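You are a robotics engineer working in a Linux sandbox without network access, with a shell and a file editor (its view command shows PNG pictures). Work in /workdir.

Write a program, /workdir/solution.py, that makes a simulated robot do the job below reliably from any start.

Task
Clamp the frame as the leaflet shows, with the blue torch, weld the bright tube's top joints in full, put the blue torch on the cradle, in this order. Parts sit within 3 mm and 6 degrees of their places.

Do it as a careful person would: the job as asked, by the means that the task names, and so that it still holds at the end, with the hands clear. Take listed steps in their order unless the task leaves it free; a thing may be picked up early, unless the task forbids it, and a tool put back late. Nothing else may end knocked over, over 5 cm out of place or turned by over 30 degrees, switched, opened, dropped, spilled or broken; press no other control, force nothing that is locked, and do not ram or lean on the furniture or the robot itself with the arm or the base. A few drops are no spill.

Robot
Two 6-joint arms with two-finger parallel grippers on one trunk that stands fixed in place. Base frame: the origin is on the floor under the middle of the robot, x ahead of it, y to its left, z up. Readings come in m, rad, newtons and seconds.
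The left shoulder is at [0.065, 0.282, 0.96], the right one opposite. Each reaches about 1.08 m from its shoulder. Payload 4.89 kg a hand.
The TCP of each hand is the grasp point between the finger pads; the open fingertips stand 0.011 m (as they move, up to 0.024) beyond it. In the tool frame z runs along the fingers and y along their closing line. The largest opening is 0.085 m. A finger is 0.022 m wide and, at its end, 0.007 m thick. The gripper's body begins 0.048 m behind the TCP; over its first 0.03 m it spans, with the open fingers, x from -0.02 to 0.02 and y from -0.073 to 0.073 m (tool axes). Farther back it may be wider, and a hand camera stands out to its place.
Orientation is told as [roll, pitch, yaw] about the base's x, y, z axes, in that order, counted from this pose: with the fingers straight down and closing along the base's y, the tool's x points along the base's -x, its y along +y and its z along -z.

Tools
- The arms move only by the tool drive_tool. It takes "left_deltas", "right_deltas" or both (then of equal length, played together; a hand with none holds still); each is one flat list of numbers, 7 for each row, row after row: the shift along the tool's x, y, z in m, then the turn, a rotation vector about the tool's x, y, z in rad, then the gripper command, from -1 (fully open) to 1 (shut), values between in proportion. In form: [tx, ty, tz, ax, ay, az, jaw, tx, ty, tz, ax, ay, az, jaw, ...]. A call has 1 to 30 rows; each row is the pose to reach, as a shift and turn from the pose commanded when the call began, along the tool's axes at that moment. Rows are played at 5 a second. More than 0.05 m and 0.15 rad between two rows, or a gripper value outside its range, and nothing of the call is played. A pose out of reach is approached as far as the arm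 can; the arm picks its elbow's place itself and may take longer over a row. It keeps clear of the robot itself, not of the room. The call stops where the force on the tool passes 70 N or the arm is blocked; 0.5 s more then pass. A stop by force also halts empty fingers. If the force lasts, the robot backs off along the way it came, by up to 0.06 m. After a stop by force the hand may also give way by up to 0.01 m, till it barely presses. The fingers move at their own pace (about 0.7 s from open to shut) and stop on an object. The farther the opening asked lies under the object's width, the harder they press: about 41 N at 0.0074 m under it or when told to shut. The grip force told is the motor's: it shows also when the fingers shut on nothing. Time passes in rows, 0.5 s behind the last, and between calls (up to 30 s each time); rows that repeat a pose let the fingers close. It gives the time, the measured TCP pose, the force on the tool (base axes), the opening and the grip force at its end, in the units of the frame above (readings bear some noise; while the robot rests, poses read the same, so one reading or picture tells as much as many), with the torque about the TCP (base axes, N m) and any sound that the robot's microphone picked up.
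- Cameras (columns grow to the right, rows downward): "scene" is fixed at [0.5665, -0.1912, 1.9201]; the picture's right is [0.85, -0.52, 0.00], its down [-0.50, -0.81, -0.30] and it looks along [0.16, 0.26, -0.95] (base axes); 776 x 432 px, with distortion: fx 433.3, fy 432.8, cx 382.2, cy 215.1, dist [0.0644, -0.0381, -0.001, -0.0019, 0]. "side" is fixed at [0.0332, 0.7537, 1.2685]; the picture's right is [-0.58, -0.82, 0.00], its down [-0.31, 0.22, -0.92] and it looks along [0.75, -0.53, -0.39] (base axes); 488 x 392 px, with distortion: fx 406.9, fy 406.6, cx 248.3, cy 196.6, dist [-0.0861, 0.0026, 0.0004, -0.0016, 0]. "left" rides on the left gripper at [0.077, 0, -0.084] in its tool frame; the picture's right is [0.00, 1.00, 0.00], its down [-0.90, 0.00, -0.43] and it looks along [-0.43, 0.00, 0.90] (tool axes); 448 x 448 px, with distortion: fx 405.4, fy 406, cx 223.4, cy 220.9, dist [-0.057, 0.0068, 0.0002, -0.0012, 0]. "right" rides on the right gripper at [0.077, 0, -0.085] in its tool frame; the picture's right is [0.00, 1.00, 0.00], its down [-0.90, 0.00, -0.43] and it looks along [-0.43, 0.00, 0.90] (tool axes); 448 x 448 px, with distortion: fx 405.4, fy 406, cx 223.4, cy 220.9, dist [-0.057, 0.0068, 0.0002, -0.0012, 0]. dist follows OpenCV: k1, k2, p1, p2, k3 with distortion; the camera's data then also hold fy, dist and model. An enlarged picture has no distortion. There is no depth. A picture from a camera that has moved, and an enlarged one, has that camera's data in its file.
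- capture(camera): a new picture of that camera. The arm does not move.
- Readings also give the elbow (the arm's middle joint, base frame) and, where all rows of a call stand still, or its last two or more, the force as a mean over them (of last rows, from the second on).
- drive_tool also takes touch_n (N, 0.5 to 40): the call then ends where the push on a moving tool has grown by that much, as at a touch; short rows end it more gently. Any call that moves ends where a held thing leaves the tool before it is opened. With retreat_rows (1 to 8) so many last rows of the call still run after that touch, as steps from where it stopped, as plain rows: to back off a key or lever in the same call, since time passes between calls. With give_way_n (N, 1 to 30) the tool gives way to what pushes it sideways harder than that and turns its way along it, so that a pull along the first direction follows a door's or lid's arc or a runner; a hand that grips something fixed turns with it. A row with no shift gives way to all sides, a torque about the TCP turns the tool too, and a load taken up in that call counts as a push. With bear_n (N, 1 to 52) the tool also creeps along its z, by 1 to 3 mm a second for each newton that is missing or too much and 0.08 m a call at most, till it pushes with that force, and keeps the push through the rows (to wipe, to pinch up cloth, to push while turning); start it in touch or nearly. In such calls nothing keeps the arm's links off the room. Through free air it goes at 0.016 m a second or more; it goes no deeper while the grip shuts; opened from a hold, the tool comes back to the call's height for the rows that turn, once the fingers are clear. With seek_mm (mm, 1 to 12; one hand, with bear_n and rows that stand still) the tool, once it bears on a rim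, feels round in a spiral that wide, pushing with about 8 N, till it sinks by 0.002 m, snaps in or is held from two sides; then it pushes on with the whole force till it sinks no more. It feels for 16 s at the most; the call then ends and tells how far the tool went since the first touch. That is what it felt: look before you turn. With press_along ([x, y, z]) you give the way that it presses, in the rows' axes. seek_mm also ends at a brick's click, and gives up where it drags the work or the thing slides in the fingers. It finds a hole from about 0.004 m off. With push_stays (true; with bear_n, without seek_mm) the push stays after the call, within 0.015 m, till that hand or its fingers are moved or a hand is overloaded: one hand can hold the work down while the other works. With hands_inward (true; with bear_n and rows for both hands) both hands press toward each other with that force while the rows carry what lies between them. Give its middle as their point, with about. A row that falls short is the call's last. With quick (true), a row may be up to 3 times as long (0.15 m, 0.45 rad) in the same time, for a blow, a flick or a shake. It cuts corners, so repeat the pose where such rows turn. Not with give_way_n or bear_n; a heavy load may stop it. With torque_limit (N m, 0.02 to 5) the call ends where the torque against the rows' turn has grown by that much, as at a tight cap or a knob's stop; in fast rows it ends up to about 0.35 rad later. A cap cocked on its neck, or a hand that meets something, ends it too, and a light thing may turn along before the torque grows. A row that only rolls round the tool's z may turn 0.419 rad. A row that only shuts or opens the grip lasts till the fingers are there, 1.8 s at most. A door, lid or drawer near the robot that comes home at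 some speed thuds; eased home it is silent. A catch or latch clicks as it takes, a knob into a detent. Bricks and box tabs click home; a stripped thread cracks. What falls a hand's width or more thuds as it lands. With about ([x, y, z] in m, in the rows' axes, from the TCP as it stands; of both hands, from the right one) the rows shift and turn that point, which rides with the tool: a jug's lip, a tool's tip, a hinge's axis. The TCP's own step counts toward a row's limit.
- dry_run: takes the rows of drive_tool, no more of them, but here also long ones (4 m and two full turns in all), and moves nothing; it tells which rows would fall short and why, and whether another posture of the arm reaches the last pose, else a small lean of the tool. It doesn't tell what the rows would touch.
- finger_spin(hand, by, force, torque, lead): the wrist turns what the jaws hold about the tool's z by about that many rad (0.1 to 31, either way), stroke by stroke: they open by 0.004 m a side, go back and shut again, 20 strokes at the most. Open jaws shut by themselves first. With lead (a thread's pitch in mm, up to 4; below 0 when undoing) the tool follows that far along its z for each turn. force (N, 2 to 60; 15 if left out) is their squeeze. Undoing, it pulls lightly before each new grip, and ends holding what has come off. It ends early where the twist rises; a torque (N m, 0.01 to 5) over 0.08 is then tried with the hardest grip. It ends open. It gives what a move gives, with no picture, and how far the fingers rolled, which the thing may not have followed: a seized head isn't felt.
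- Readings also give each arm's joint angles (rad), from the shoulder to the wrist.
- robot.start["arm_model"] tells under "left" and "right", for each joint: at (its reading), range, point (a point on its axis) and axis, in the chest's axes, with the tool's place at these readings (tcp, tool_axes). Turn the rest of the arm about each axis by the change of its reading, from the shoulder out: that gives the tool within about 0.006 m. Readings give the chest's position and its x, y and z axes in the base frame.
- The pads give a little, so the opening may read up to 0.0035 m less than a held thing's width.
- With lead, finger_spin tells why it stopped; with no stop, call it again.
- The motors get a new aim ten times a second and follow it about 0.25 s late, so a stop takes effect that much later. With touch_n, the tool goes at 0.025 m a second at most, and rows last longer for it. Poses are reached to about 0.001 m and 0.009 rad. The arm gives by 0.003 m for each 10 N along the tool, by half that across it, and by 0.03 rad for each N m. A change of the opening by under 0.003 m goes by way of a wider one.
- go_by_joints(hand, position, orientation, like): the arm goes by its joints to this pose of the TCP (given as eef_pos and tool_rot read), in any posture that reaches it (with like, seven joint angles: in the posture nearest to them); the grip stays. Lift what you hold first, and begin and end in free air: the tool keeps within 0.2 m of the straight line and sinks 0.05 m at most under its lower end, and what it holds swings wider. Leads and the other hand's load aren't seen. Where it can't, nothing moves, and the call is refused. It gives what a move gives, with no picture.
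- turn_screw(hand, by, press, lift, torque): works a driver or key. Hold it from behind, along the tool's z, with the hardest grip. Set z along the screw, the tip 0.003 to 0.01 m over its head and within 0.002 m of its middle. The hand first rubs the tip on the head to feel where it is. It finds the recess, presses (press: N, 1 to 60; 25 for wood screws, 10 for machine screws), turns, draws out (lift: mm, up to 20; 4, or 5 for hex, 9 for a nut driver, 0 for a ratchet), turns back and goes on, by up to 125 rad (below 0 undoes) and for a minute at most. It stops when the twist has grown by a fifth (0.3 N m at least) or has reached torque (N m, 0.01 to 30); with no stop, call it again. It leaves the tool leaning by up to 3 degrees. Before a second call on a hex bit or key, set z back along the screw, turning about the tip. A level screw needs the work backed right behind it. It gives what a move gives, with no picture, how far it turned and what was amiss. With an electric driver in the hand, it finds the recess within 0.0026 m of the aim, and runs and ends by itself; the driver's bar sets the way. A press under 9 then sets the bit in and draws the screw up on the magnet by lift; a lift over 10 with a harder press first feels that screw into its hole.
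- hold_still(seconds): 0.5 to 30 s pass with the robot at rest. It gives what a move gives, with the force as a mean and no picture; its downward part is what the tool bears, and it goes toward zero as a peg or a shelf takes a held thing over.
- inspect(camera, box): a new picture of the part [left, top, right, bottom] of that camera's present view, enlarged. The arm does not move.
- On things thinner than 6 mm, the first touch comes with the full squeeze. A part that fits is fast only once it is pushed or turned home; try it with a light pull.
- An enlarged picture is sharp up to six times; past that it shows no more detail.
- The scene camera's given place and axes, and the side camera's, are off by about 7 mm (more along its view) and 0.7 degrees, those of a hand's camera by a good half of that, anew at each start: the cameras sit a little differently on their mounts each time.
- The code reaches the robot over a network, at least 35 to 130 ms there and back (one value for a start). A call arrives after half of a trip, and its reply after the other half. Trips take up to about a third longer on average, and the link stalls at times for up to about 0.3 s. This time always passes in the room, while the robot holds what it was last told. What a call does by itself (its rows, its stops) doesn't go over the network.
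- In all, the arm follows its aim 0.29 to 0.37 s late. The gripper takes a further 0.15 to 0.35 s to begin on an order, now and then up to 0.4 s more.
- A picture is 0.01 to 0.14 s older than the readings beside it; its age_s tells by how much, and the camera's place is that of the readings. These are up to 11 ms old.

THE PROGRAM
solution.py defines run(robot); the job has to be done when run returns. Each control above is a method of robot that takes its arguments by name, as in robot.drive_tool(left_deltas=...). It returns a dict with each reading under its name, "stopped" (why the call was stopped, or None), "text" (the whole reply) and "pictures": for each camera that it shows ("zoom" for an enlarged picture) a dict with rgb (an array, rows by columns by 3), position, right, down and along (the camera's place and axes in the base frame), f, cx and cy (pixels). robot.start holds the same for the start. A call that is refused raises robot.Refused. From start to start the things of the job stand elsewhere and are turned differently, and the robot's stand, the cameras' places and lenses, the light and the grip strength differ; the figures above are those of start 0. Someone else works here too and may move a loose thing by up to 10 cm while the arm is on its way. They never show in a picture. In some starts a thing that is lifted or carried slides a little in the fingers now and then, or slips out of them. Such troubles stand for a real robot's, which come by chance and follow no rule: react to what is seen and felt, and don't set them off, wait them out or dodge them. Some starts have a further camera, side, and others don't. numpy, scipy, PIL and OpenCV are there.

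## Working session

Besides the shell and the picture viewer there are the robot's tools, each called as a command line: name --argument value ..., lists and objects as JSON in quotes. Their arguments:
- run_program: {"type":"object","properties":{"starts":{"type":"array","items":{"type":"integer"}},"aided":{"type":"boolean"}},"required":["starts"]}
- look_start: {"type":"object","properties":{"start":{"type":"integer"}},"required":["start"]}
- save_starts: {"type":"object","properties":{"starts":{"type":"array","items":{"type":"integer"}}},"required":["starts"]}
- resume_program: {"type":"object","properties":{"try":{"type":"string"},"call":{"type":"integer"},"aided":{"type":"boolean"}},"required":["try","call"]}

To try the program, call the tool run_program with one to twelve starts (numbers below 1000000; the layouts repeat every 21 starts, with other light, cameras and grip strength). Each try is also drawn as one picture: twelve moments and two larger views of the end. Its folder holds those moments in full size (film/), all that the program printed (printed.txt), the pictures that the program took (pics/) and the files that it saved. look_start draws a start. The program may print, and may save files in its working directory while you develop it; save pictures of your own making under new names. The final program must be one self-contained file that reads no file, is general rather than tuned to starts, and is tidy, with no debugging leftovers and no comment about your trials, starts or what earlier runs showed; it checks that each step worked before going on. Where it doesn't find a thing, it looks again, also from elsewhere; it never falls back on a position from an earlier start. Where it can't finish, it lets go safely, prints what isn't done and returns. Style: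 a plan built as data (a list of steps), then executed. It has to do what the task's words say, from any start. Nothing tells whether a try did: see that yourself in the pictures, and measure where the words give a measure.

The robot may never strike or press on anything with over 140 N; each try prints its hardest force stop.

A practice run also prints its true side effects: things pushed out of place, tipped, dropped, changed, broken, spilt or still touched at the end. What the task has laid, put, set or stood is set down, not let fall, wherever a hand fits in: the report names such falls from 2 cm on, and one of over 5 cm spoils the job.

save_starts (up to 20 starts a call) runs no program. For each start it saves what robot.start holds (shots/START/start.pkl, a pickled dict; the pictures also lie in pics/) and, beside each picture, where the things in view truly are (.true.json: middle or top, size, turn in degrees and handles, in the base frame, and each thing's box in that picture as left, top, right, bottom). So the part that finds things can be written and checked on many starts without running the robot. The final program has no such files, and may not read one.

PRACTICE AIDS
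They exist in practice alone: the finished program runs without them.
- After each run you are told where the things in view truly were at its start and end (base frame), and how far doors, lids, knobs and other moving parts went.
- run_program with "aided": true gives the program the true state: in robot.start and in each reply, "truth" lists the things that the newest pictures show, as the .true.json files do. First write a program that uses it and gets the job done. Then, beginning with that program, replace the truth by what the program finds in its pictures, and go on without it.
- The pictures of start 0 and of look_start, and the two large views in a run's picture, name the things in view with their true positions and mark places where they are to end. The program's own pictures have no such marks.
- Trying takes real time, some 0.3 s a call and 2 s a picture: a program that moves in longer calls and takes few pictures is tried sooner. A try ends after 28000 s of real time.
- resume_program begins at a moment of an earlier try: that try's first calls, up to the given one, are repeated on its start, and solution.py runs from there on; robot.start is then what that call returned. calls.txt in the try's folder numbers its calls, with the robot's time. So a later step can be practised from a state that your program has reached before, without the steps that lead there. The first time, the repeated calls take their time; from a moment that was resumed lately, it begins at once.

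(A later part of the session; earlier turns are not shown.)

run_program --starts '[73,82,83,63,64,65,66,67,68,69,70,71]'

```text
start 73: the program ran to its end; ended at 974 s after 425 calls; force stops 0; side effects: none; picture: runs/032_start73/film.png
truly, at the start (base frame, m): yellow nest middle [0.712, 0.259, 0.754], turned 1.0 degrees; yellow nest middle [0.992, 0.233, 0.756], turned -170.0 degrees; yellow nest middle [0.899, 0.349, 0.756], turned -11.0 degrees; yellow nest middle [0.787, -0.17, 0.756], turned 156.0 degrees; dark beam middle [0.982, 0.533, 0.752], turned 162.0 degrees; dark beam middle [0.974, 0.425, 0.752], turned -9.0 degrees; bright tube middle [0.761, 0.387, 0.752], turned 9.0 degrees; blue torch middle [0.925, -0.259, 0.806], turned -90.0 degrees; cradle top [0.925, -0.27, 0.813], turned -90.0 degrees; right fixture clamp lever middle [0.817, -0.113, 0.833], turned to 60.0 degrees (shut 0.0, open 60.0); right fixture clamp arm middle [0.817, -0.018, 0.861], turned to 80.0 degrees (shut -2.0, open 82.0); left fixture clamp arm middle [0.817, 0.218, 0.861], turned to 80.0 degrees (shut -2.0, open 82.0); blue torch trigger middle [0.925, -0.24, 0.853], slid to -0.0 (shut 0.0, open 0.005); left fixture clamp lever middle [0.817, 0.313, 0.833], turned to 60.0 degrees (shut 0.0, open 60.0)
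truly, at the end (base frame, m): yellow nest middle [0.767, 0.025, 0.776], turned -90.0 degrees; yellow nest middle [0.767, 0.175, 0.776], turned -90.0 degrees; yellow nest middle [0.923, 0.175, 0.776], turned 91.0 degrees; yellow nest middle [0.922, 0.025, 0.776], turned 90.0 degrees; dark beam middle [0.845, 0.175, 0.79], turned 0.0 degrees; dark beam middle [0.845, 0.024, 0.79], turned 180.0 degrees; bright tube middle [0.87, 0.101, 0.79], turned -90.0 degrees; blue torch middle [0.925, -0.257, 0.806], turned -90.0 degrees; cradle top [0.925, -0.27, 0.813], turned -90.0 degrees
truly, parts that move: right fixture clamp lever turns from 0 (shut) to 60 (open) degrees: 60 at the start, -0 to 60 on the way, 0 at the end; right fixture clamp arm turns from -2 (shut) to 82 (open) degrees: 80 at the start, 0 to 80 on the way, 0 at the end; left fixture clamp arm turns from -2 (shut) to 82 (open) degrees: 80 at the start, 0 to 80 on the way, 0 at the end; blue torch trigger slides from 0 (shut) to 5 (open) mm: -0 at the start, -0 to 1 on the way, -0 at the end; left fixture clamp lever turns from 0 (shut) to 60 (open) degrees: 60 at the start, -0 to 60 on the way, 0 at the end; orange welder switch turns from 0 (shut) to 90 (open) degrees: 90 at the start, 90 to 90 on the way, 90 at the end; orange welder dial turns from -120 (shut) to 120 (open) degrees: -0 at the start, -0 to -0 on the way, -0 at the end
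seat the near left nest: the nest cannot be put in its place as it is held
seat the near left nest: stopped in row 23 (left hand): the held thing left the tool; the commanded pose is now the measured one
lay the right beam in its nests: stopped in row 6 (left hand): the held thing left the tool; the commanded pose is now the measured one
== end   call 425 t 974 real 2217

start 82: the program ran to its end; ended at 873 s after 376 calls; force stops 0; side effects: none; picture: runs/032_start82/film.png
truly, at the start (base frame, m): yellow nest middle [1.021, 0.218, 0.756], turned -8.0 degrees; yellow nest middle [1.016, -0.005, 0.756], turned -48.0 degrees; yellow nest middle [0.795, -0.304, 0.756], turned -155.0 degrees; yellow nest middle [0.702, -0.239, 0.756], turned -26.0 degrees; dark beam middle [0.868, 0.477, 0.752], turned 160.0 degrees; dark beam middle [0.959, 0.375, 0.752], turned 6.0 degrees; bright tube middle [0.758, 0.218, 0.752], turned 154.0 degrees; blue torch middle [0.925, -0.359, 0.806], turned -90.0 degrees; cradle top [0.925, -0.37, 0.813], turned -90.0 degrees; right fixture clamp lever middle [0.817, -0.213, 0.833], turned to 60.0 degrees (shut 0.0, open 60.0); left fixture clamp arm middle [0.817, 0.118, 0.861], turned to 80.0 degrees (shut -2.0, open 82.0); left fixture clamp lever middle [0.817, 0.213, 0.833], turned to 60.0 degrees (shut 0.0, open 60.0); right fixture clamp arm middle [0.817, -0.118, 0.861], turned to 80.0 degrees (shut -2.0, open 82.0); blue torch trigger middle [0.925, -0.34, 0.853], slid to -0.0 (shut 0.0, open 0.005)
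truly, at the end (base frame, m): yellow nest middle [0.767, 0.075, 0.776], turned -90.0 degrees; yellow nest middle [0.767, -0.075, 0.776], turned -90.0 degrees; yellow nest middle [0.923, -0.075, 0.776], turned 90.0 degrees; yellow nest middle [0.923, 0.075, 0.776], turned 90.0 degrees; dark beam middle [0.845, 0.075, 0.79], turned 180.0 degrees; dark beam middle [0.846, -0.075, 0.79], turned 0.0 degrees; bright tube middle [0.87, 0.0, 0.79], turned 89.0 degrees; blue torch middle [0.926, -0.357, 0.806], turned -90.0 degrees; cradle top [0.925, -0.37, 0.813], turned -90.0 degrees
truly, parts that move: right fixture clamp lever turns from 0 (shut) to 60 (open) degrees: 60 at the start, -0 to 60 on the way, 0 at the end; left fixture clamp arm turns from -2 (shut) to 82 (open) degrees: 80 at the start, 0 to 80 on the way, 0 at the end; left fixture clamp lever turns from 0 (shut) to 60 (open) degrees: 60 at the start, -0 to 60 on the way, 0 at the end; right fixture clamp arm turns from -2 (shut) to 82 (open) degrees: 80 at the start, 0 to 80 on the way, 0 at the end; blue torch trigger slides from 0 (shut) to 5 (open) mm: -0 at the start, -0 to 0.2 on the way, -0 at the end; orange welder switch turns from 0 (shut) to 90 (open) degrees: 90 at the start, 90 to 90 on the way, 90 at the end; orange welder dial turns from -120 (shut) to 120 (open) degrees: -0 at the start, -0 to -0 on the way, -0 at the end
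== end   call 376 t 873 real 1871

start 83: the program ran to its end; ended at 1325 s after 533 calls; force stops 0; side effects: none; picture: runs/032_start83/film.png
truly, at the start (base frame, m): yellow nest middle [0.7, 0.143, 0.754], turned -75.0 degrees; yellow nest middle [1.019, -0.099, 0.756], turned -5.0 degrees; yellow nest middle [0.749, -0.292, 0.756], turned -153.0 degrees; yellow nest middle [0.837, -0.322, 0.756], turned 48.0 degrees; dark beam middle [0.721, 0.305, 0.752], turned -81.0 degrees; dark beam middle [0.938, 0.188, 0.752], turned 28.0 degrees; bright tube middle [0.874, 0.302, 0.752], turned 163.0 degrees; blue torch middle [0.925, -0.409, 0.806], turned -90.0 degrees; cradle top [0.925, -0.42, 0.813], turned -90.0 degrees; right fixture clamp lever middle [0.817, -0.263, 0.833], turned to 60.0 degrees (shut 0.0, open 60.0); right fixture clamp arm middle [0.817, -0.168, 0.861], turned to 80.0 degrees (shut -2.0, open 82.0); left fixture clamp arm middle [0.817, 0.068, 0.861], turned to 80.0 degrees (shut -2.0, open 82.0); left fixture clamp lever middle [0.817, 0.163, 0.833], turned to 60.0 degrees (shut 0.0, open 60.0); blue torch trigger middle [0.925, -0.39, 0.853], slid to -0.0 (shut 0.0, open 0.005)
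truly, at the end (base frame, m): yellow nest middle [0.923, 0.025, 0.776], turned 90.0 degrees; yellow nest middle [0.767, 0.025, 0.776], turned -90.0 degrees; yellow nest middle [0.923, -0.125, 0.776], turned 90.0 degrees; yellow nest middle [0.767, -0.125, 0.776], turned -90.0 degrees; dark beam middle [0.846, 0.026, 0.79], turned 180.0 degrees; dark beam middle [0.845, -0.124, 0.79], turned 180.0 degrees; bright tube middle [0.87, -0.049, 0.79], turned 90.0 degrees; blue torch middle [0.925, -0.408, 0.806], turned -91.0 degrees; cradle top [0.925, -0.42, 0.813], turned -90.0 degrees
truly, parts that move: right fixture clamp lever turns from 0 (shut) to 60 (open) degrees: 60 at the start, -0 to 60 on the way, 0 at the end; right fixture clamp arm turns from -2 (shut) to 82 (open) degrees: 80 at the start, 0 to 80 on the way, 0 at the end; left fixture clamp arm turns from -2 (shut) to 82 (open) degrees: 80 at the start, 0 to 80 on the way, 0 at the end; left fixture clamp lever turns from 0 (shut) to 60 (open) degrees: 60 at the start, -0 to 60 on the way, 0 at the end; blue torch trigger slides from 0 (shut) to 5 (open) mm: -0 at the start, -0 to -0 on the way, -0 at the end; orange welder switch turns from 0 (shut) to 90 (open) degrees: 90 at the start, 90 to 90 on the way, 90 at the end; orange welder dial turns from -120 (shut) to 120 (open) degrees: -0 at the start, -0 to -0 on the way, -0 at the end
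seat the far left nest: stopped in row 14 (right hand): the held thing left the tool; the commanded pose is now the measured one
seat the far left nest: stopped in row 4 (left hand): the held thing left the tool; the commanded pose is now the measured one
seat the near left nest: stopped in row 13 (right hand): the held thing left the tool; the commanded pose is now the measured one
lay the left beam in its nests: the beam cannot be put in its place as it is held
lay the left beam in its nests: stopped in row 11 (left hand): the held thing left the tool; the commanded pose is now the measured one
== end   call 533 t 1325 real 3352

start 63: the program ran to its end; ended at 795 s after 360 calls; force stops 0; side effects: none; picture: runs/032_start63/film.png
truly, at the start (base frame, m): yellow nest middle [0.671, 0.374, 0.756], turned -94.0 degrees; yellow nest middle [0.637, 0.136, 0.754], turned 10.0 degrees; yellow nest middle [0.684, 0.306, 0.756], turned -89.0 degrees; yellow nest middle [0.771, -0.178, 0.756], turned -105.0 degrees; dark beam middle [0.833, 0.452, 0.752], turned 153.0 degrees; dark beam middle [0.915, 0.582, 0.752], turned -172.0 degrees; bright tube middle [0.677, 0.494, 0.752], turned 114.0 degrees; blue torch middle [0.925, -0.259, 0.806], turned -90.0 degrees; cradle top [0.925, -0.27, 0.813], turned -90.0 degrees; right fixture clamp arm middle [0.817, -0.018, 0.861], turned to 80.0 degrees (shut -2.0, open 82.0); right fixture clamp lever middle [0.817, -0.113, 0.833], turned to 60.0 degrees (shut 0.0, open 60.0); left fixture clamp arm middle [0.817, 0.218, 0.861], turned to 80.0 degrees (shut -2.0, open 82.0); left fixture clamp lever middle [0.817, 0.313, 0.833], turned to 60.0 degrees (shut 0.0, open 60.0); blue torch trigger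 middle [0.925, -0.24, 0.853], slid to -0.0 (shut 0.0, open 0.005)
truly, at the end (base frame, m): yellow nest middle [0.923, 0.025, 0.776], turned 90.0 degrees; yellow nest middle [0.923, 0.175, 0.776], turned 90.0 degrees; yellow nest middle [0.767, 0.025, 0.776], turned -90.0 degrees; yellow nest middle [0.767, 0.175, 0.776], turned -90.0 degrees; dark beam middle [0.846, 0.026, 0.79], turned 180.0 degrees; dark beam middle [0.845, 0.176, 0.79], turned -180.0 degrees; bright tube middle [0.87, 0.102, 0.79], turned 90.0 degrees; blue torch middle [0.925, -0.259, 0.806], turned -90.0 degrees; cradle top [0.925, -0.27, 0.813], turned -90.0 degrees
truly, parts that move: right fixture clamp arm turns from -2 (shut) to 82 (open) degrees: 80 at the start, 0 to 80 on the way, 0 at the end; right fixture clamp lever turns from 0 (shut) to 60 (open) degrees: 60 at the start, -0 to 60 on the way, -0 at the end; left fixture clamp arm turns from -2 (shut) to 82 (open) degrees: 80 at the start, 0 to 80 on the way, 0 at the end; left fixture clamp lever turns from 0 (shut) to 60 (open) degrees: 60 at the start, -0 to 60 on the way, 0 at the end; blue torch trigger slides from 0 (shut) to 5 (open) mm: -0 at the start, -0 to -0 on the way, -0 at the end; orange welder switch turns from 0 (shut) to 90 (open) degrees: 90 at the start, 90 to 90 on the way, 90 at the end; orange welder dial turns from -120 (shut) to 120 (open) degrees: -0 at the start, -0 to -0 on the way, -0 at the end
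shut the right clamp: row 1 steps farther than a row can; nothing moved
== end   call 359 t 795 real 1680

start 64: the program ran to its end; ended at 828 s after 348 calls; force stops 0; side effects: none; picture: runs/032_start64/film.png
truly, at the start (base frame, m): yellow nest middle [0.695, 0.396, 0.756], turned -89.0 degrees; yellow nest middle [0.639, 0.084, 0.757], turned 57.0 degrees; yellow nest middle [0.712, -0.031, 0.756], turned 0.0 degrees; yellow nest middle [0.743, -0.314, 0.756], turned -1.0 degrees; dark beam middle [0.928, 0.328, 0.752], turned 160.0 degrees; dark beam middle [0.905, 0.523, 0.752], turned 135.0 degrees; bright tube middle [0.739, 0.291, 0.752], turned 122.0 degrees; blue torch middle [0.925, -0.309, 0.806], turned -90.0 degrees; cradle top [0.925, -0.32, 0.813], turned -90.0 degrees; left fixture clamp arm middle [0.817, 0.168, 0.861], turned to 80.0 degrees (shut -2.0, open 82.0); right fixture clamp arm middle [0.817, -0.068, 0.861], turned to 80.0 degrees (shut -2.0, open 82.0); right fixture clamp lever middle [0.817, -0.163, 0.833], turned to 60.0 degrees (shut 0.0, open 60.0); left fixture clamp lever middle [0.817, 0.263, 0.833], turned to 60.0 degrees (shut 0.0, open 60.0)
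truly, at the end (base frame, m): yellow nest middle [0.767, -0.025, 0.776], turned -90.0 degrees; yellow nest middle [0.923, 0.125, 0.776], turned 90.0 degrees; yellow nest middle [0.767, 0.125, 0.776], turned -90.0 degrees; yellow nest middle [0.923, -0.025, 0.776], turned 90.0 degrees; dark beam middle [0.845, -0.026, 0.79], turned 180.0 degrees; dark beam middle [0.845, 0.125, 0.79], turned 180.0 degrees; bright tube middle [0.871, 0.05, 0.79], turned 90.0 degrees; blue torch middle [0.925, -0.309, 0.806], turned -90.0 degrees; cradle top [0.925, -0.32, 0.813], turned -90.0 degrees
truly, parts that move: left fixture clamp arm turns from -2 (shut) to 82 (open) degrees: 80 at the start, 0 to 80 on the way, 0 at the end; right fixture clamp arm turns from -2 (shut) to 82 (open) degrees: 80 at the start, 0 to 80 on the way, 0 at the end; right fixture clamp lever turns from 0 (shut) to 60 (open) degrees: 60 at the start, -0 to 60 on the way, 0 at the end; left fixture clamp lever turns from 0 (shut) to 60 (open) degrees: 60 at the start, -0 to 60 on the way, 0 at the end; blue torch trigger slides from 0 (shut) to 5 (open) mm: -0 at the start, -0 to -0 on the way, -0 at the end; orange welder switch turns from 0 (shut) to 90 (open) degrees: 90 at the start, 90 to 90 on the way, 90 at the end; orange welder dial turns from -120 (shut) to 120 (open) degrees: -0 at the start, -0 to -0 on the way, -0 at the end
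== end   call 348 t 828 real 1746

start 65: the program ran to its end; ended at 900 s after 397 calls; force stops 0; side effects: none; picture: runs/032_start65/film.png
truly, at the start (base frame, m): yellow nest middle [0.683, 0.018, 0.754], turned 12.0 degrees; yellow nest middle [0.819, -0.346, 0.756], turned 41.0 degrees; yellow nest middle [0.909, -0.31, 0.756], turned -100.0 degrees; yellow nest middle [1.036, -0.203, 0.756], turned -64.0 degrees; dark beam middle [0.912, 0.247, 0.752], turned 167.0 degrees; dark beam middle [0.95, 0.322, 0.752], turned 1.0 degrees; bright tube middle [0.946, 0.421, 0.752], turned 0.0 degrees; blue torch middle [0.975, -0.409, 0.806], turned -90.0 degrees; cradle top [0.975, -0.42, 0.813], turned -90.0 degrees; right fixture clamp lever middle [0.867, -0.263, 0.833], turned to 60.0 degrees (shut 0.0, open 60.0); right fixture clamp arm middle [0.867, -0.168, 0.861], turned to 80.0 degrees (shut -2.0, open 82.0); left fixture clamp arm middle [0.867, 0.068, 0.861], turned to 80.0 degrees (shut -2.0, open 82.0); left fixture clamp lever middle [0.867, 0.163, 0.833], turned to 60.0 degrees (shut 0.0, open 60.0); blue torch trigger middle [0.975, -0.39, 0.853], slid to -0.0 (shut 0.0, open 0.005)
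truly, at the end (base frame, m): yellow nest middle [0.973, 0.025, 0.776], turned 90.0 degrees; yellow nest middle [0.973, -0.125, 0.776], turned 90.0 degrees; yellow nest middle [0.817, 0.025, 0.776], turned -90.0 degrees; yellow nest middle [0.817, -0.125, 0.776], turned -90.0 degrees; dark beam middle [0.895, -0.125, 0.79], turned 180.0 degrees; dark beam middle [0.896, 0.026, 0.79], turned 0.0 degrees; bright tube middle [0.921, -0.05, 0.79], turned 90.0 degrees; blue torch middle [0.975, -0.408, 0.806], turned -91.0 degrees; cradle top [0.975, -0.42, 0.813], turned -90.0 degrees
truly, parts that move: right fixture clamp lever turns from 0 (shut) to 60 (open) degrees: 60 at the start, -0 to 60 on the way, 0 at the end; right fixture clamp arm turns from -2 (shut) to 82 (open) degrees: 80 at the start, 0 to 80 on the way, 0 at the end; left fixture clamp arm turns from -2 (shut) to 82 (open) degrees: 80 at the start, 0 to 80 on the way, 0 at the end; left fixture clamp lever turns from 0 (shut) to 60 (open) degrees: 60 at the start, -0 to 60 on the way, 0 at the end; blue torch trigger slides from 0 (shut) to 5 (open) mm: -0 at the start, -0 to -0 on the way, -0 at the end; orange welder switch turns from 0 (shut) to 90 (open) degrees: 90 at the start, 90 to 90 on the way, 90 at the end; orange welder dial turns from -120 (shut) to 120 (open) degrees: -0 at the start, -0 to -0 on the way, -0 at the end
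== end   call 397 t 900 real 2003

start 66: the program ran to its end; ended at 900 s after 373 calls; force stops 0; side effects: none; picture: runs/032_start66/film.png
truly, at the start (base frame, m): yellow nest middle [0.65, 0.198, 0.754], turned 61.0 degrees; yellow nest middle [0.634, -0.073, 0.754], turned 37.0 degrees; yellow nest middle [0.755, -0.37, 0.756], turned -172.0 degrees; yellow nest middle [0.846, -0.257, 0.756], turned -93.0 degrees; dark beam middle [0.884, 0.282, 0.752], turned 167.0 degrees; dark beam middle [0.84, 0.445, 0.752], turned -68.0 degrees; bright tube middle [0.734, 0.322, 0.752], turned 103.0 degrees; blue torch middle [0.925, -0.359, 0.806], turned -90.0 degrees; cradle top [0.925, -0.37, 0.813], turned -90.0 degrees; left fixture clamp arm middle [0.817, 0.118, 0.861], turned to 80.0 degrees (shut -2.0, open 82.0); left fixture clamp lever middle [0.817, 0.213, 0.833], turned to 60.0 degrees (shut 0.0, open 60.0); right fixture clamp arm middle [0.817, -0.118, 0.861], turned to 80.0 degrees (shut -2.0, open 82.0); right fixture clamp lever middle [0.817, -0.213, 0.833], turned to 60.0 degrees (shut 0.0, open 60.0); blue torch trigger middle [0.925, -0.34, 0.853], slid to -0.0 (shut 0.0, open 0.005)
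truly, at the end (base frame, m): yellow nest middle [0.767, -0.075, 0.776], turned -90.0 degrees; yellow nest middle [0.923, 0.075, 0.776], turned 90.0 degrees; yellow nest middle [0.767, 0.075, 0.776], turned -90.0 degrees; yellow nest middle [0.923, -0.075, 0.776], turned 90.0 degrees; dark beam middle [0.845, -0.075, 0.79], turned -180.0 degrees; dark beam middle [0.845, 0.075, 0.79], turned 180.0 degrees; bright tube middle [0.87, 0.001, 0.79], turned 90.0 degrees; blue torch middle [0.925, -0.358, 0.806], turned -90.0 degrees; cradle top [0.925, -0.37, 0.813], turned -90.0 degrees
truly, parts that move: left fixture clamp arm turns from -2 (shut) to 82 (open) degrees: 80 at the start, 0 to 80 on the way, 0 at the end; left fixture clamp lever turns from 0 (shut) to 60 (open) degrees: 60 at the start, -0 to 60 on the way, 0 at the end; right fixture clamp arm turns from -2 (shut) to 82 (open) degrees: 80 at the start, 0 to 80 on the way, 0 at the end; right fixture clamp lever turns from 0 (shut) to 60 (open) degrees: 60 at the start, -0 to 60 on the way, 0 at the end; blue torch trigger slides from 0 (shut) to 5 (open) mm: -0 at the start, -0 to -0 on the way, -0 at the end; orange welder switch turns from 0 (shut) to 90 (open) degrees: 90 at the start, 90 to 90 on the way, 90 at the end; orange welder dial turns from -120 (shut) to 120 (open) degrees: -0 at the start, -0 to -0 on the way, -0 at the end
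== end   call 373 t 900 real 1945

start 67: the program ran to its end; ended at 1035 s after 415 calls; force stops 0; side effects: none; picture: runs/032_start67/film.png
truly, at the start (base frame, m): yellow nest middle [0.676, 0.082, 0.757], turned 0.0 degrees; yellow nest middle [1.022, -0.085, 0.756], turned -18.0 degrees; yellow nest middle [0.631, -0.165, 0.754], turned -162.0 degrees; yellow nest middle [0.719, -0.39, 0.756], turned 72.0 degrees; dark beam middle [1.038, 0.201, 0.752], turned 94.0 degrees; dark beam middle [0.831, 0.142, 0.752], turned -180.0 degrees; bright tube middle [0.69, 0.192, 0.752], turned -172.0 degrees; blue torch middle [0.925, -0.409, 0.806], turned -90.0 degrees; cradle top [0.925, -0.42, 0.813], turned -90.0 degrees; left fixture clamp arm middle [0.817, 0.068, 0.861], turned to 80.0 degrees (shut -2.0, open 82.0); left fixture clamp lever middle [0.817, 0.163, 0.833], turned to 60.0 degrees (shut 0.0, open 60.0); right fixture clamp arm middle [0.817, -0.168, 0.861], turned to 80.0 degrees (shut -2.0, open 82.0); right fixture clamp lever middle [0.817, -0.263, 0.833], turned to 60.0 degrees (shut 0.0, open 60.0)
truly, at the end (base frame, m): yellow nest middle [0.923, 0.025, 0.776], turned 90.0 degrees; yellow nest middle [0.767, -0.125, 0.776], turned -90.0 degrees; yellow nest middle [0.767, 0.025, 0.776], turned -90.0 degrees; yellow nest middle [0.923, -0.125, 0.776], turned 90.0 degrees; dark beam middle [0.845, 0.025, 0.79], turned -180.0 degrees; dark beam middle [0.846, -0.125, 0.79], turned 0.0 degrees; bright tube middle [0.87, -0.05, 0.79], turned -90.0 degrees; blue torch middle [0.926, -0.408, 0.806], turned -90.0 degrees; cradle top [0.925, -0.42, 0.813], turned -90.0 degrees
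truly, parts that move: left fixture clamp arm turns from -2 (shut) to 82 (open) degrees: 80 at the start, 0 to 80 on the way, 0 at the end; left fixture clamp lever turns from 0 (shut) to 60 (open) degrees: 60 at the start, -0 to 60 on the way, 0 at the end; right fixture clamp arm turns from -2 (shut) to 82 (open) degrees: 80 at the start, 0 to 80 on the way, 0 at the end; right fixture clamp lever turns from 0 (shut) to 60 (open) degrees: 60 at the start, -0 to 60 on the way, 0 at the end; blue torch trigger slides from 0 (shut) to 5 (open) mm: -0 at the start, -0 to -0 on the way, -0 at the end; orange welder switch turns from 0 (shut) to 90 (open) degrees: 90 at the start, 90 to 90 on the way, 90 at the end; orange welder dial turns from -120 (shut) to 120 (open) degrees: -0 at the start, -0 to -0 on the way, -0 at the end
== end   call 415 t 1035 real 2312

start 68: the program ran to its end; ended at 801 s after 342 calls; force stops 0; side effects: none; picture: runs/032_start68/film.png
truly, at the start (base frame, m): yellow nest middle [0.738, 0.28, 0.756], turned 155.0 degrees; yellow nest middle [0.807, 0.339, 0.756], turned -7.0 degrees; yellow nest middle [0.77, -0.17, 0.756], turned -124.0 degrees; yellow nest middle [0.78, -0.369, 0.756], turned -174.0 degrees; dark beam middle [0.847, 0.41, 0.752], turned -177.0 degrees; dark beam middle [0.954, 0.264, 0.752], turned -23.0 degrees; bright tube middle [0.99, 0.514, 0.752], turned 23.0 degrees; blue torch middle [0.925, -0.309, 0.806], turned -90.0 degrees; cradle top [0.925, -0.32, 0.813], turned -90.0 degrees; right fixture clamp lever middle [0.817, -0.163, 0.833], turned to 60.0 degrees (shut 0.0, open 60.0); right fixture clamp arm middle [0.817, -0.068, 0.861], turned to 80.0 degrees (shut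 -2.0, open 82.0); blue torch trigger middle [0.925, -0.29, 0.853], slid to -0.0 (shut 0.0, open 0.005); left fixture clamp arm middle [0.817, 0.168, 0.861], turned to 80.0 degrees (shut -2.0, open 82.0); left fixture clamp lever middle [0.817, 0.263, 0.833], turned to 60.0 degrees (shut 0.0, open 60.0)
truly, at the end (base frame, m): yellow nest middle [0.767, 0.125, 0.776], turned -90.0 degrees; yellow nest middle [0.923, 0.125, 0.776], turned 90.0 degrees; yellow nest middle [0.767, -0.025, 0.776], turned -90.0 degrees; yellow nest middle [0.923, -0.025, 0.776], turned 90.0 degrees; dark beam middle [0.845, 0.125, 0.79], turned 180.0 degrees; dark beam middle [0.845, -0.026, 0.79], turned 0.0 degrees; bright tube middle [0.871, 0.05, 0.79], turned -90.0 degrees; blue torch middle [0.925, -0.309, 0.806], turned -90.0 degrees; cradle top [0.925, -0.32, 0.813], turned -90.0 degrees
truly, parts that move: right fixture clamp lever turns from 0 (shut) to 60 (open) degrees: 60 at the start, -0 to 60 on the way, 0 at the end; right fixture clamp arm turns from -2 (shut) to 82 (open) degrees: 80 at the start, 0 to 80 on the way, 0 at the end; blue torch trigger slides from 0 (shut) to 5 (open) mm: -0 at the start, -0 to 0.5 on the way, -0 at the end; left fixture clamp arm turns from -2 (shut) to 82 (open) degrees: 80 at the start, 0 to 80 on the way, 0 at the end; left fixture clamp lever turns from 0 (shut) to 60 (open) degrees: 60 at the start, -0 to 60 on the way, 0 at the end; orange welder switch turns from 0 (shut) to 90 (open) degrees: 90 at the start, 90 to 90 on the way, 90 at the end; orange welder dial turns from -120 (shut) to 120 (open) degrees: -0 at the start, -0 to -0 on the way, -0 at the end
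== end   call 342 t 801 real 1688

start 69: the program ran to its end; ended at 932 s after 416 calls; force stops 0; side effects: none; picture: runs/032_start69/film.png
truly, at the start (base frame, m): yellow nest middle [0.877, 0.407, 0.756], turned 106.0 degrees; yellow nest middle [0.791, 0.303, 0.756], turned -134.0 degrees; yellow nest middle [0.781, -0.186, 0.756], turned 6.0 degrees; yellow nest middle [0.832, -0.111, 0.756], turned 95.0 degrees; dark beam middle [0.915, 0.58, 0.752], turned -171.0 degrees; dark beam middle [0.79, 0.486, 0.752], turned 163.0 degrees; bright tube middle [0.745, 0.409, 0.752], turned 5.0 degrees; blue torch middle [0.925, -0.259, 0.806], turned -90.0 degrees; cradle top [0.925, -0.27, 0.813], turned -90.0 degrees; right fixture clamp lever middle [0.817, -0.113, 0.833], turned to 60.0 degrees (shut 0.0, open 60.0); left fixture clamp lever middle [0.817, 0.313, 0.833], turned to 60.0 degrees (shut 0.0, open 60.0); right fixture clamp arm middle [0.817, -0.018, 0.861], turned to 80.0 degrees (shut -2.0, open 82.0); left fixture clamp arm middle [0.817, 0.218, 0.861], turned to 80.0 degrees (shut -2.0, open 82.0); blue torch trigger middle [0.925, -0.24, 0.853], slid to -0.0 (shut 0.0, open 0.005)
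truly, at the end (base frame, m): yellow nest middle [0.923, 0.175, 0.776], turned 89.0 degrees; yellow nest middle [0.767, 0.025, 0.776], turned -90.0 degrees; yellow nest middle [0.767, 0.175, 0.776], turned -90.0 degrees; yellow nest middle [0.923, 0.025, 0.776], turned 90.0 degrees; dark beam middle [0.846, 0.175, 0.79], turned 180.0 degrees; dark beam middle [0.846, 0.025, 0.79], turned 180.0 degrees; bright tube middle [0.87, 0.101, 0.79], turned -90.0 degrees; blue torch middle [0.925, -0.256, 0.806], turned -90.0 degrees; cradle top [0.925, -0.27, 0.813], turned -90.0 degrees
truly, parts that move: right fixture clamp lever turns from 0 (shut) to 60 (open) degrees: 60 at the start, -0 to 60 on the way, 0 at the end; left fixture clamp lever turns from 0 (shut) to 60 (open) degrees: 60 at the start, -0 to 60 on the way, 0 at the end; right fixture clamp arm turns from -2 (shut) to 82 (open) degrees: 80 at the start, 0 to 80 on the way, 0 at the end; left fixture clamp arm turns from -2 (shut) to 82 (open) degrees: 80 at the start, 0 to 80 on the way, 0 at the end; blue torch trigger slides from 0 (shut) to 5 (open) mm: -0 at the start, -0 to -0 on the way, -0 at the end; orange welder switch turns from 0 (shut) to 90 (open) degrees: 90 at the start, 90 to 90 on the way, 90 at the end; orange welder dial turns from -120 (shut) to 120 (open) degrees: -0 at the start, -0 to -0 on the way, -0 at the end
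== end   call 416 t 932 real 2106

start 70: the program ran to its end; ended at 910 s after 383 calls; force stops 0; side effects: none; picture: runs/032_start70/film.png
truly, at the start (base frame, m): yellow nest middle [0.68, 0.191, 0.757], turned -3.0 degrees; yellow nest middle [0.753, -0.205, 0.756], turned 70.0 degrees; yellow nest middle [0.846, -0.263, 0.756], turned 6.0 degrees; yellow nest middle [0.732, -0.297, 0.756], turned 61.0 degrees; dark beam middle [0.934, 0.477, 0.752], turned 34.0 degrees; dark beam middle [0.84, 0.277, 0.752], turned -108.0 degrees; bright tube middle [0.697, 0.319, 0.752], turned -83.0 degrees; blue torch middle [0.925, -0.359, 0.806], turned -90.0 degrees; cradle top [0.925, -0.37, 0.813], turned -90.0 degrees; right fixture clamp lever middle [0.817, -0.213, 0.833], turned to 60.0 degrees (shut 0.0, open 60.0); right fixture clamp arm middle [0.817, -0.118, 0.861], turned to 80.0 degrees (shut -2.0, open 82.0); blue torch trigger middle [0.925, -0.34, 0.853], slid to -0.0 (shut 0.0, open 0.005); left fixture clamp arm middle [0.817, 0.118, 0.861], turned to 80.0 degrees (shut -2.0, open 82.0); left fixture clamp lever middle [0.817, 0.213, 0.833], turned to 60.0 degrees (shut 0.0, open 60.0)
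truly, at the end (base frame, m): yellow nest middle [0.923, 0.075, 0.776], turned 90.0 degrees; yellow nest middle [0.767, 0.075, 0.776], turned -90.0 degrees; yellow nest middle [0.768, -0.075, 0.776], turned -90.0 degrees; yellow nest middle [0.923, -0.075, 0.776], turned 90.0 degrees; dark beam middle [0.846, 0.074, 0.79], turned 0.0 degrees; dark beam middle [0.846, -0.075, 0.79], turned 0.0 degrees; bright tube middle [0.87, 0.0, 0.79], turned -90.0 degrees; blue torch middle [0.926, -0.358, 0.806], turned -90.0 degrees; cradle top [0.925, -0.37, 0.813], turned -90.0 degrees
truly, parts that move: right fixture clamp lever turns from 0 (shut) to 60 (open) degrees: 60 at the start, -0 to 60 on the way, -0 at the end; right fixture clamp arm turns from -2 (shut) to 82 (open) degrees: 80 at the start, 0 to 80 on the way, 0 at the end; blue torch trigger slides from 0 (shut) to 5 (open) mm: -0 at the start, -0 to 0.7 on the way, -0 at the end; left fixture clamp arm turns from -2 (shut) to 82 (open) degrees: 80 at the start, 0 to 80 on the way, 0 at the end; left fixture clamp lever turns from 0 (shut) to 60 (open) degrees: 60 at the start, -0 to 60 on the way, 0 at the end; orange welder switch turns from 0 (shut) to 90 (open) degrees: 90 at the start, 90 to 90 on the way, 90 at the end; orange welder dial turns from -120 (shut) to 120 (open) degrees: -0 at the start, -0 to -0 on the way, -0 at the end
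== end   call 383 t 910 real 2110

start 71: the program ran to its end; ended at 881 s after 366 calls; force stops 0; side effects: none; picture: runs/032_start71/film.png
truly, at the start (base frame, m): yellow nest middle [0.895, 0.311, 0.756], turned -116.0 degrees; yellow nest middle [0.632, 0.117, 0.756], turned 7.0 degrees; yellow nest middle [0.705, -0.261, 0.756], turned -126.0 degrees; yellow nest middle [0.789, -0.359, 0.756], turned -6.0 degrees; dark beam middle [0.737, 0.354, 0.752], turned -175.0 degrees; dark beam middle [0.844, 0.465, 0.752], turned 143.0 degrees; bright tube middle [0.753, 0.252, 0.752], turned -178.0 degrees; blue torch middle [0.925, -0.309, 0.806], turned -90.0 degrees; cradle top [0.925, -0.32, 0.813], turned -90.0 degrees; left fixture clamp arm middle [0.817, 0.168, 0.861], turned to 80.0 degrees (shut -2.0, open 82.0); left fixture clamp lever middle [0.817, 0.263, 0.833], turned to 60.0 degrees (shut 0.0, open 60.0); right fixture clamp lever middle [0.817, -0.163, 0.833], turned to 60.0 degrees (shut 0.0, open 60.0); right fixture clamp arm middle [0.817, -0.068, 0.861], turned to 80.0 degrees (shut -2.0, open 82.0)
truly, at the end (base frame, m): yellow nest middle [0.767, -0.025, 0.776], turned -90.0 degrees; yellow nest middle [0.923, 0.125, 0.776], turned 90.0 degrees; yellow nest middle [0.923, -0.025, 0.776], turned 90.0 degrees; yellow nest middle [0.768, 0.125, 0.776], turned -90.0 degrees; dark beam middle [0.846, -0.025, 0.79], turned -180.0 degrees; dark beam middle [0.846, 0.126, 0.79], turned 180.0 degrees; bright tube middle [0.871, 0.05, 0.79], turned 90.0 degrees; blue torch middle [0.925, -0.308, 0.806], turned -90.0 degrees; cradle top [0.925, -0.32, 0.813], turned -90.0 degrees
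truly, parts that move: left fixture clamp arm turns from -2 (shut) to 82 (open) degrees: 80 at the start, 0 to 80 on the way, 0 at the end; left fixture clamp lever turns from 0 (shut) to 60 (open) degrees: 60 at the start, -0 to 60 on the way, 0 at the end; right fixture clamp lever turns from 0 (shut) to 60 (open) degrees: 60 at the start, -0 to 60 on the way, 0 at the end; right fixture clamp arm turns from -2 (shut) to 82 (open) degrees: 80 at the start, 0 to 80 on the way, 0 at the end; blue torch trigger slides from 0 (shut) to 5 (open) mm: -0 at the start, -0 to 0.7 on the way, -0 at the end; orange welder switch turns from 0 (shut) to 90 (open) degrees: 90 at the start, 90 to 90 on the way, 90 at the end; orange welder dial turns from -120 (shut) to 120 (open) degrees: -0 at the start, -0 to -0 on the way, -0 at the end
== end   call 366 t 880 real 2066
```

```bash
cd /workdir && timeout 500 python3 dev/t_beads.py 032; for s in runs/032_*; do echo $s $(grep -E "^  (joints|slid |passed|bead)" $s/trace.txt | sed -E 's/np.float64//g' | cut -c1-60 | tr -s ' ' | tr '\n' '|'); done | cut -c1-330
```

```text
runs/032_start63 joints 0.33 [ 0.72 0.24 0.19 1.05 -2.03 0.86] [0.27 0.| joints 0.82 [ 1.56 0.8 1.13 -0.03 0.29 0.28] [0.1 0.| slid 0.2| passed 2 -0.05| bead 1 ([], np.False_) 113| slid -0.1| passed 4 -0.15| bead -1 ([], np.False_) 121|
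runs/032_start64 joints 0.84 [ 0.48 -0.64 -0.08 0.99 -1.68 0.37] [0.1 0.| slid -0.25| passed 2 -0.45| bead 1 ([], np.False_) 109| slid -0.15| passed 4 0.05| bead -1 ([], np.False_) 117|
runs/032_start65 joints 0.88 [-0.41 -0.64 0.19 0.72 -1.14 0.01] [0.17 0.| slid -0.4| passed 2 -0.4| bead 1 ([], np.False_) 125| slid -0.05| passed 4 -0.15| bead -1 ([], np.False_) 133|
runs/032_start66 joints 0.78 [0.4 0.74 0.03 2.08 0.6 0.11] [0.21 0.15 0.4| slid 0.05| passed 2 0.2| bead 1 ([], np.False_) 113| slid -0.15| passed 4 0.1| bead -1 ([], np.False_) 121|
runs/032_start67 slid over False 0.0 [-1. 0.1 0.8]| slid over False 27.2 [ 0.6 -0.6 7.5]| joints 0.84 [-0.25 -0.24 0.16 0.73 -1.01 0. ] [0.17 0.| slid -0.2| passed 2 -0.25| bead 1 ([], np.False_) 130| slid -0.1| passed 4 0.1| bead -1 ([], np.False_) 139|
runs/032_start68 joints 0.91 [ 0.29 -0.4 0.01 -1.22 0.2 0.03] [0.18 0.| slid -0.6| passed 2 -0.5| bead 1 ([], np.False_) 107| slid -0.4| passed 4 -0.2| bead -1 ([], np.False_) 115|
runs/032_start69 joints 0.95 [ 0.68 -0.24 0.21 0.89 0.31 -0.24] [0.08 0.| slid -0.15| passed 2 -0.2| bead 1 ([], np.False_) 124| slid -0.15| passed 4 -0.1| bead -1 ([], np.False_) 132|
runs/032_start70 joints 0.97 [ 0.13 -0.48 0.07 0.6 -0.59 0.1 ] [0.19 0.| slid -0.15| passed 2 0.85| bead 1 ([((-8.5), (-4.25))], np.False_) 109| slid -0.2| passed 4 0.15| bead 1 ([], np.False_) 117| slid -0.05| passed 6 0.8| bead -1 ([], np.False_) 125|
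runs/032_start71 joints 0.88 [ 0.52 -0.43 0.12 0.71 -0.47 0.09] [0.16 0.| slid 0.55| passed 2 0.45| bead 1 ([((-11.75), (11.75))], np.False_) 107| slid -0.4| passed 4 -0.4| bead 1 ([], np.False_) 115| slid 0.1| passed 6 0.1| bead -1 ([], np.False_) 123|
runs/032_start73 joints 0.9 [ 0.95 -0.47 0.1 1.1 -0.42 0.22] [0.18 0.0| slid -0.25| passed 2 -0.65| bead 1 ([], np.False_) 137| slid -0.4| passed 4 -1.2| bead -1 ([], np.False_) 145|
runs/032_start82 joints 0.91 [-0.24 0.28 0.1 2.23 0.04 -0.58] [0.12 0.| slid -0.0| passed 2 0.15| bead 1 ([], np.False_) 116| slid 0.2| passed 4 0.05| bead -1 ([], np.False_) 124|
runs/032_start83 slid over False 45.5 [0.4 0.5 2.8]| joints 0.78 [ 1.1 0.71 0.16 2.99 0.09 -0.07] [0.15 0.| slid -0.1| passed 2 -0.1| bead 1 ([], np.False_) 171| slid -0.05| passed 4 -0.0| bead -1 ([], np.False_) 179|
```

View /workdir/m1.png

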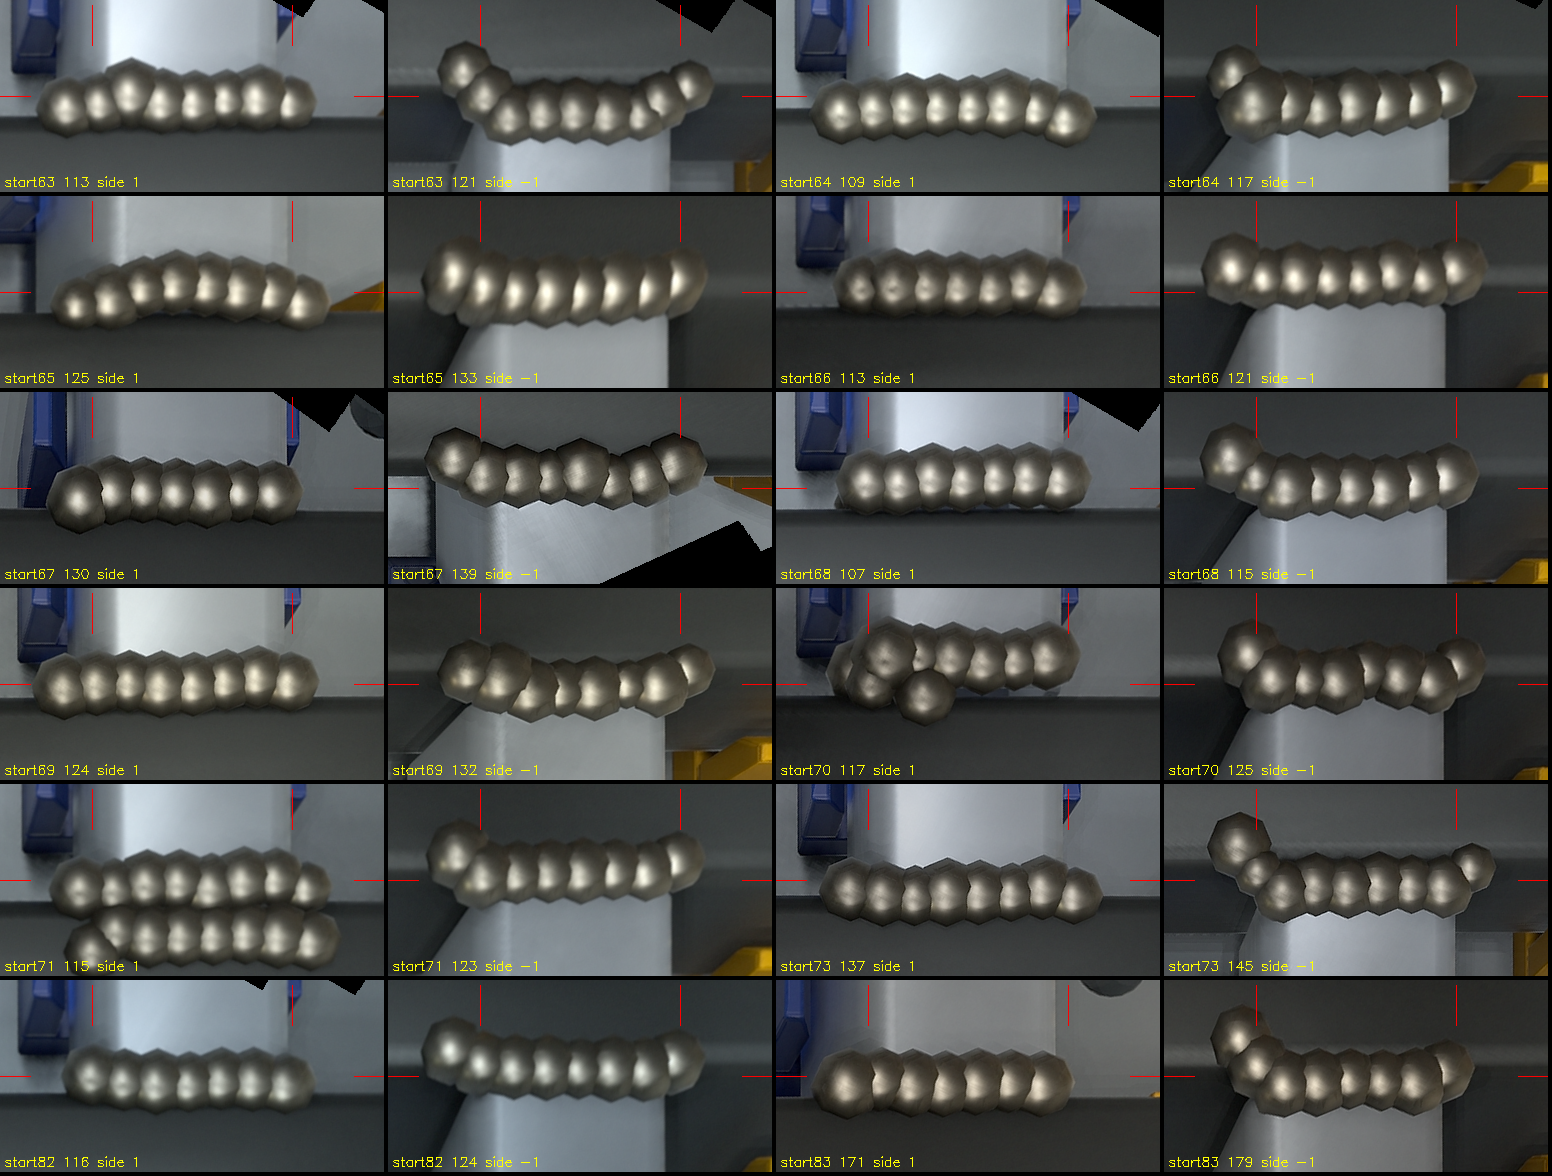

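```bash
cd /workdir && for s in 70 71; do echo "#### $s"; sed -n '/== 12/,/== 14/p' runs/032_start$s/trace.txt | grep -v "unmoved\|off aim" | cut -c1-200; done; echo "### 63"; sed -n '/== 9/,/== 10/p' runs/032_start63/trace.txt | cut -c1-200
```

```text
#### 70
== 12 take the torch   call 273 view 96 t 650 real 1229
   examine torch 0.72 947 [ 0.14 -0.8  -0.21 -0.09  0.08  0.32] [  80.22 -369.98   58.79]
  torch transfer right 0.34 [-25.71   0.     9.9    0.   150.     0.  ] [ 0.  0.  0. -0. -0. -0.]
  grip 34.1 [-0.2  0.   1.2] [-0.2, 0.01, 0.05] [-1.82  0.33  0.83 -0.1   0.48  0.02]
== 13 weld the left joint   call 287 view 102 t 698 real 1345
  load 2 0.79 836 [ 2.09  0.4  -0.75  0.19 -0.97  0.08] [0.09 0.18 0.1  0.37 0.07 0.23]
  nozzle 2 0.73 [-0.51 -0.32 -0.03 -0.21  0.29 -0.02]
  slid -0.15
  start [-16.89   2.04  11.38] -15.2 [ 0.    0.    0.   -7.85 -7.85 89.75] [ 0.4 -0.4  1. ]
   [drive_tool t=735.5] heard: click, click
  passed 2 0.85
  bead 1 ([(np.float64(-8.5), np.float64(-4.25))], np.False_) 109
  load 2 0.83 745 [ 0.48 -0.17  0.52  0.18  0.46 -0.05] [0.1  0.15 0.12 0.31 0.07 0.22]
  nozzle 2 0.72 [ 0.   -0.8   0.09 -0.27  0.12 -0.05]
  slid -0.2
  start [-14.33  -0.88  11.01] -11.03 [ 0.    0.    0.   -7.85 -7.85 89.75] [-0.4  2.3  1.8]
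   [drive_tool t=792.1] heard: click, click
  passed 4 0.15
  bead 1 ([], np.False_) 117
== 14 weld the right joint   call 336 view 118 t 805 real 1709
#### 71
== 12 take the torch   call 256 view 94 t 606 real 1149
   examine torch 0.72 942 [-0.53  0.26 -0.48 -0.1   0.11  0.08] [  79.33 -370.44   58.51]
  torch transfer right 1.3 [-27.35   0.     8.75 169.14   0.    61.56] [-0. -0.  0. -0.  0.  0.]
  grip 33.9 [ 0.2 -0.3  0.5] [-0.22, 0.01, -0.03] [-0.85  0.05 -2.09 -0.52 -0.41  0.02]
== 13 weld the left joint   call 270 view 100 t 652 real 1259
  load 2 0.64 823 [ 0.92  0.09  1.76  0.64  0.54 -0.2 ] [0.09 0.15 0.12 0.17 0.08 0.22]
  nozzle 2 0.58 [ 0.04  2.17 -0.26  0.59 -0.01  0.36]
  slid 0.55
  start [-16.39  -0.6   10.45] -15.2 [ 0.    0.    0.    5.24 -6.82 74.87] [1.  0.8 2.7]
   [drive_tool t=692.3] heard: click, click
  passed 2 0.45
  bead 1 ([(np.float64(-11.75), np.float64(11.75))], np.False_) 107
  load 2 0.75 795 [-0.99 -0.6   0.08 -0.58  2.54  0.04] [0.09 0.17 0.11 0.25 0.08 0.21]
  nozzle 2 0.81 [ 0.19  1.41 -0.44  0.23  0.08  0.22]
  slid -0.4
  start [-14.79  -0.96  11.5 ] -14.58 [ 0.    0.    0.    5.24 -6.82 74.87] [0.5 1.1 0.7]
   [drive_tool t=749.8] heard: click, click
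  passed 4 -0.4
  bead 1 ([], np.False_) 115
== 14 weld the right joint   call 317 view 116 t 764 real 1628
### 63
== 9 shut the right clamp   call 246 view 93 t 527 real 920
   lever -1 scene 678.21 0.65 61.5
   off aim right [ 1.26  1.25 -1.69  0.21 -0.15  0.12] [3.37 9.2  1.23 0.52 0.52 0.36] [ 0.  -0.1  0.1] 530.3
   off aim right [ -3.34 -12.71   7.81   0.08  -0.5    0.4 ] [ 4.24 10.09  0.05  0.67  0.42  0.45] [ 0.1 -0.4  1. ] 533.9
   off aim right [ 1.13 -5.15 -0.85  0.08 -0.6   0.33] [2.01 1.12 5.43 0.73 0.07 0.73] [-0.3 -0.4  0.7] 538.0
   off aim right [ 0.24  1.85 -0.51 -0.44  0.21 -0.38] [ 2.85 -2.47  4.79  0.78 -0.35  0.95] [0.8 3.1 6.4] 539.9
  lever grip right [   0.    0.  102. -180.    0.    0.] 19.6 [0.8 3.1 6.4]
   [drive_tool t=546.6] heard: click
   off aim right [ 0.46 -5.23  0.39 -0.62  1.26  0.22] [ 2.85 -2.47  4.79  0.78 -0.35  0.95] [-19.1 -29.1   7. ] 546.6
  swung [-19.1 -29.1   7. ] 1
   off aim right [ 0.26 -5.73  0.4  -1.31  1.49  0.23] [ 2.85 -2.47  4.79  0.78 -0.35  0.95] [ 0.1  0.4 -0.5] 549.1
   off aim right [-4.89  9.16  3.88  0.71  0.05 -0.51] [ 3.09 -6.48  5.01 -0.14  0.68  1.12] [0.5 0.4 0.2] 551.4
shut the right clamp: row 1 steps farther than a row can; nothing moved
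   off aim right [  7.     7.5  -14.1    0.52  -0.23  -0.23] [-0.42 -0.13  7.75  0.35  0.72  0.76] [0.3 0.1 0. ] 555.7
   lever -1 scene 228.26 2.98 2.0
== 10 shut the left clamp   call 256 view 95 t 556 real 984
```

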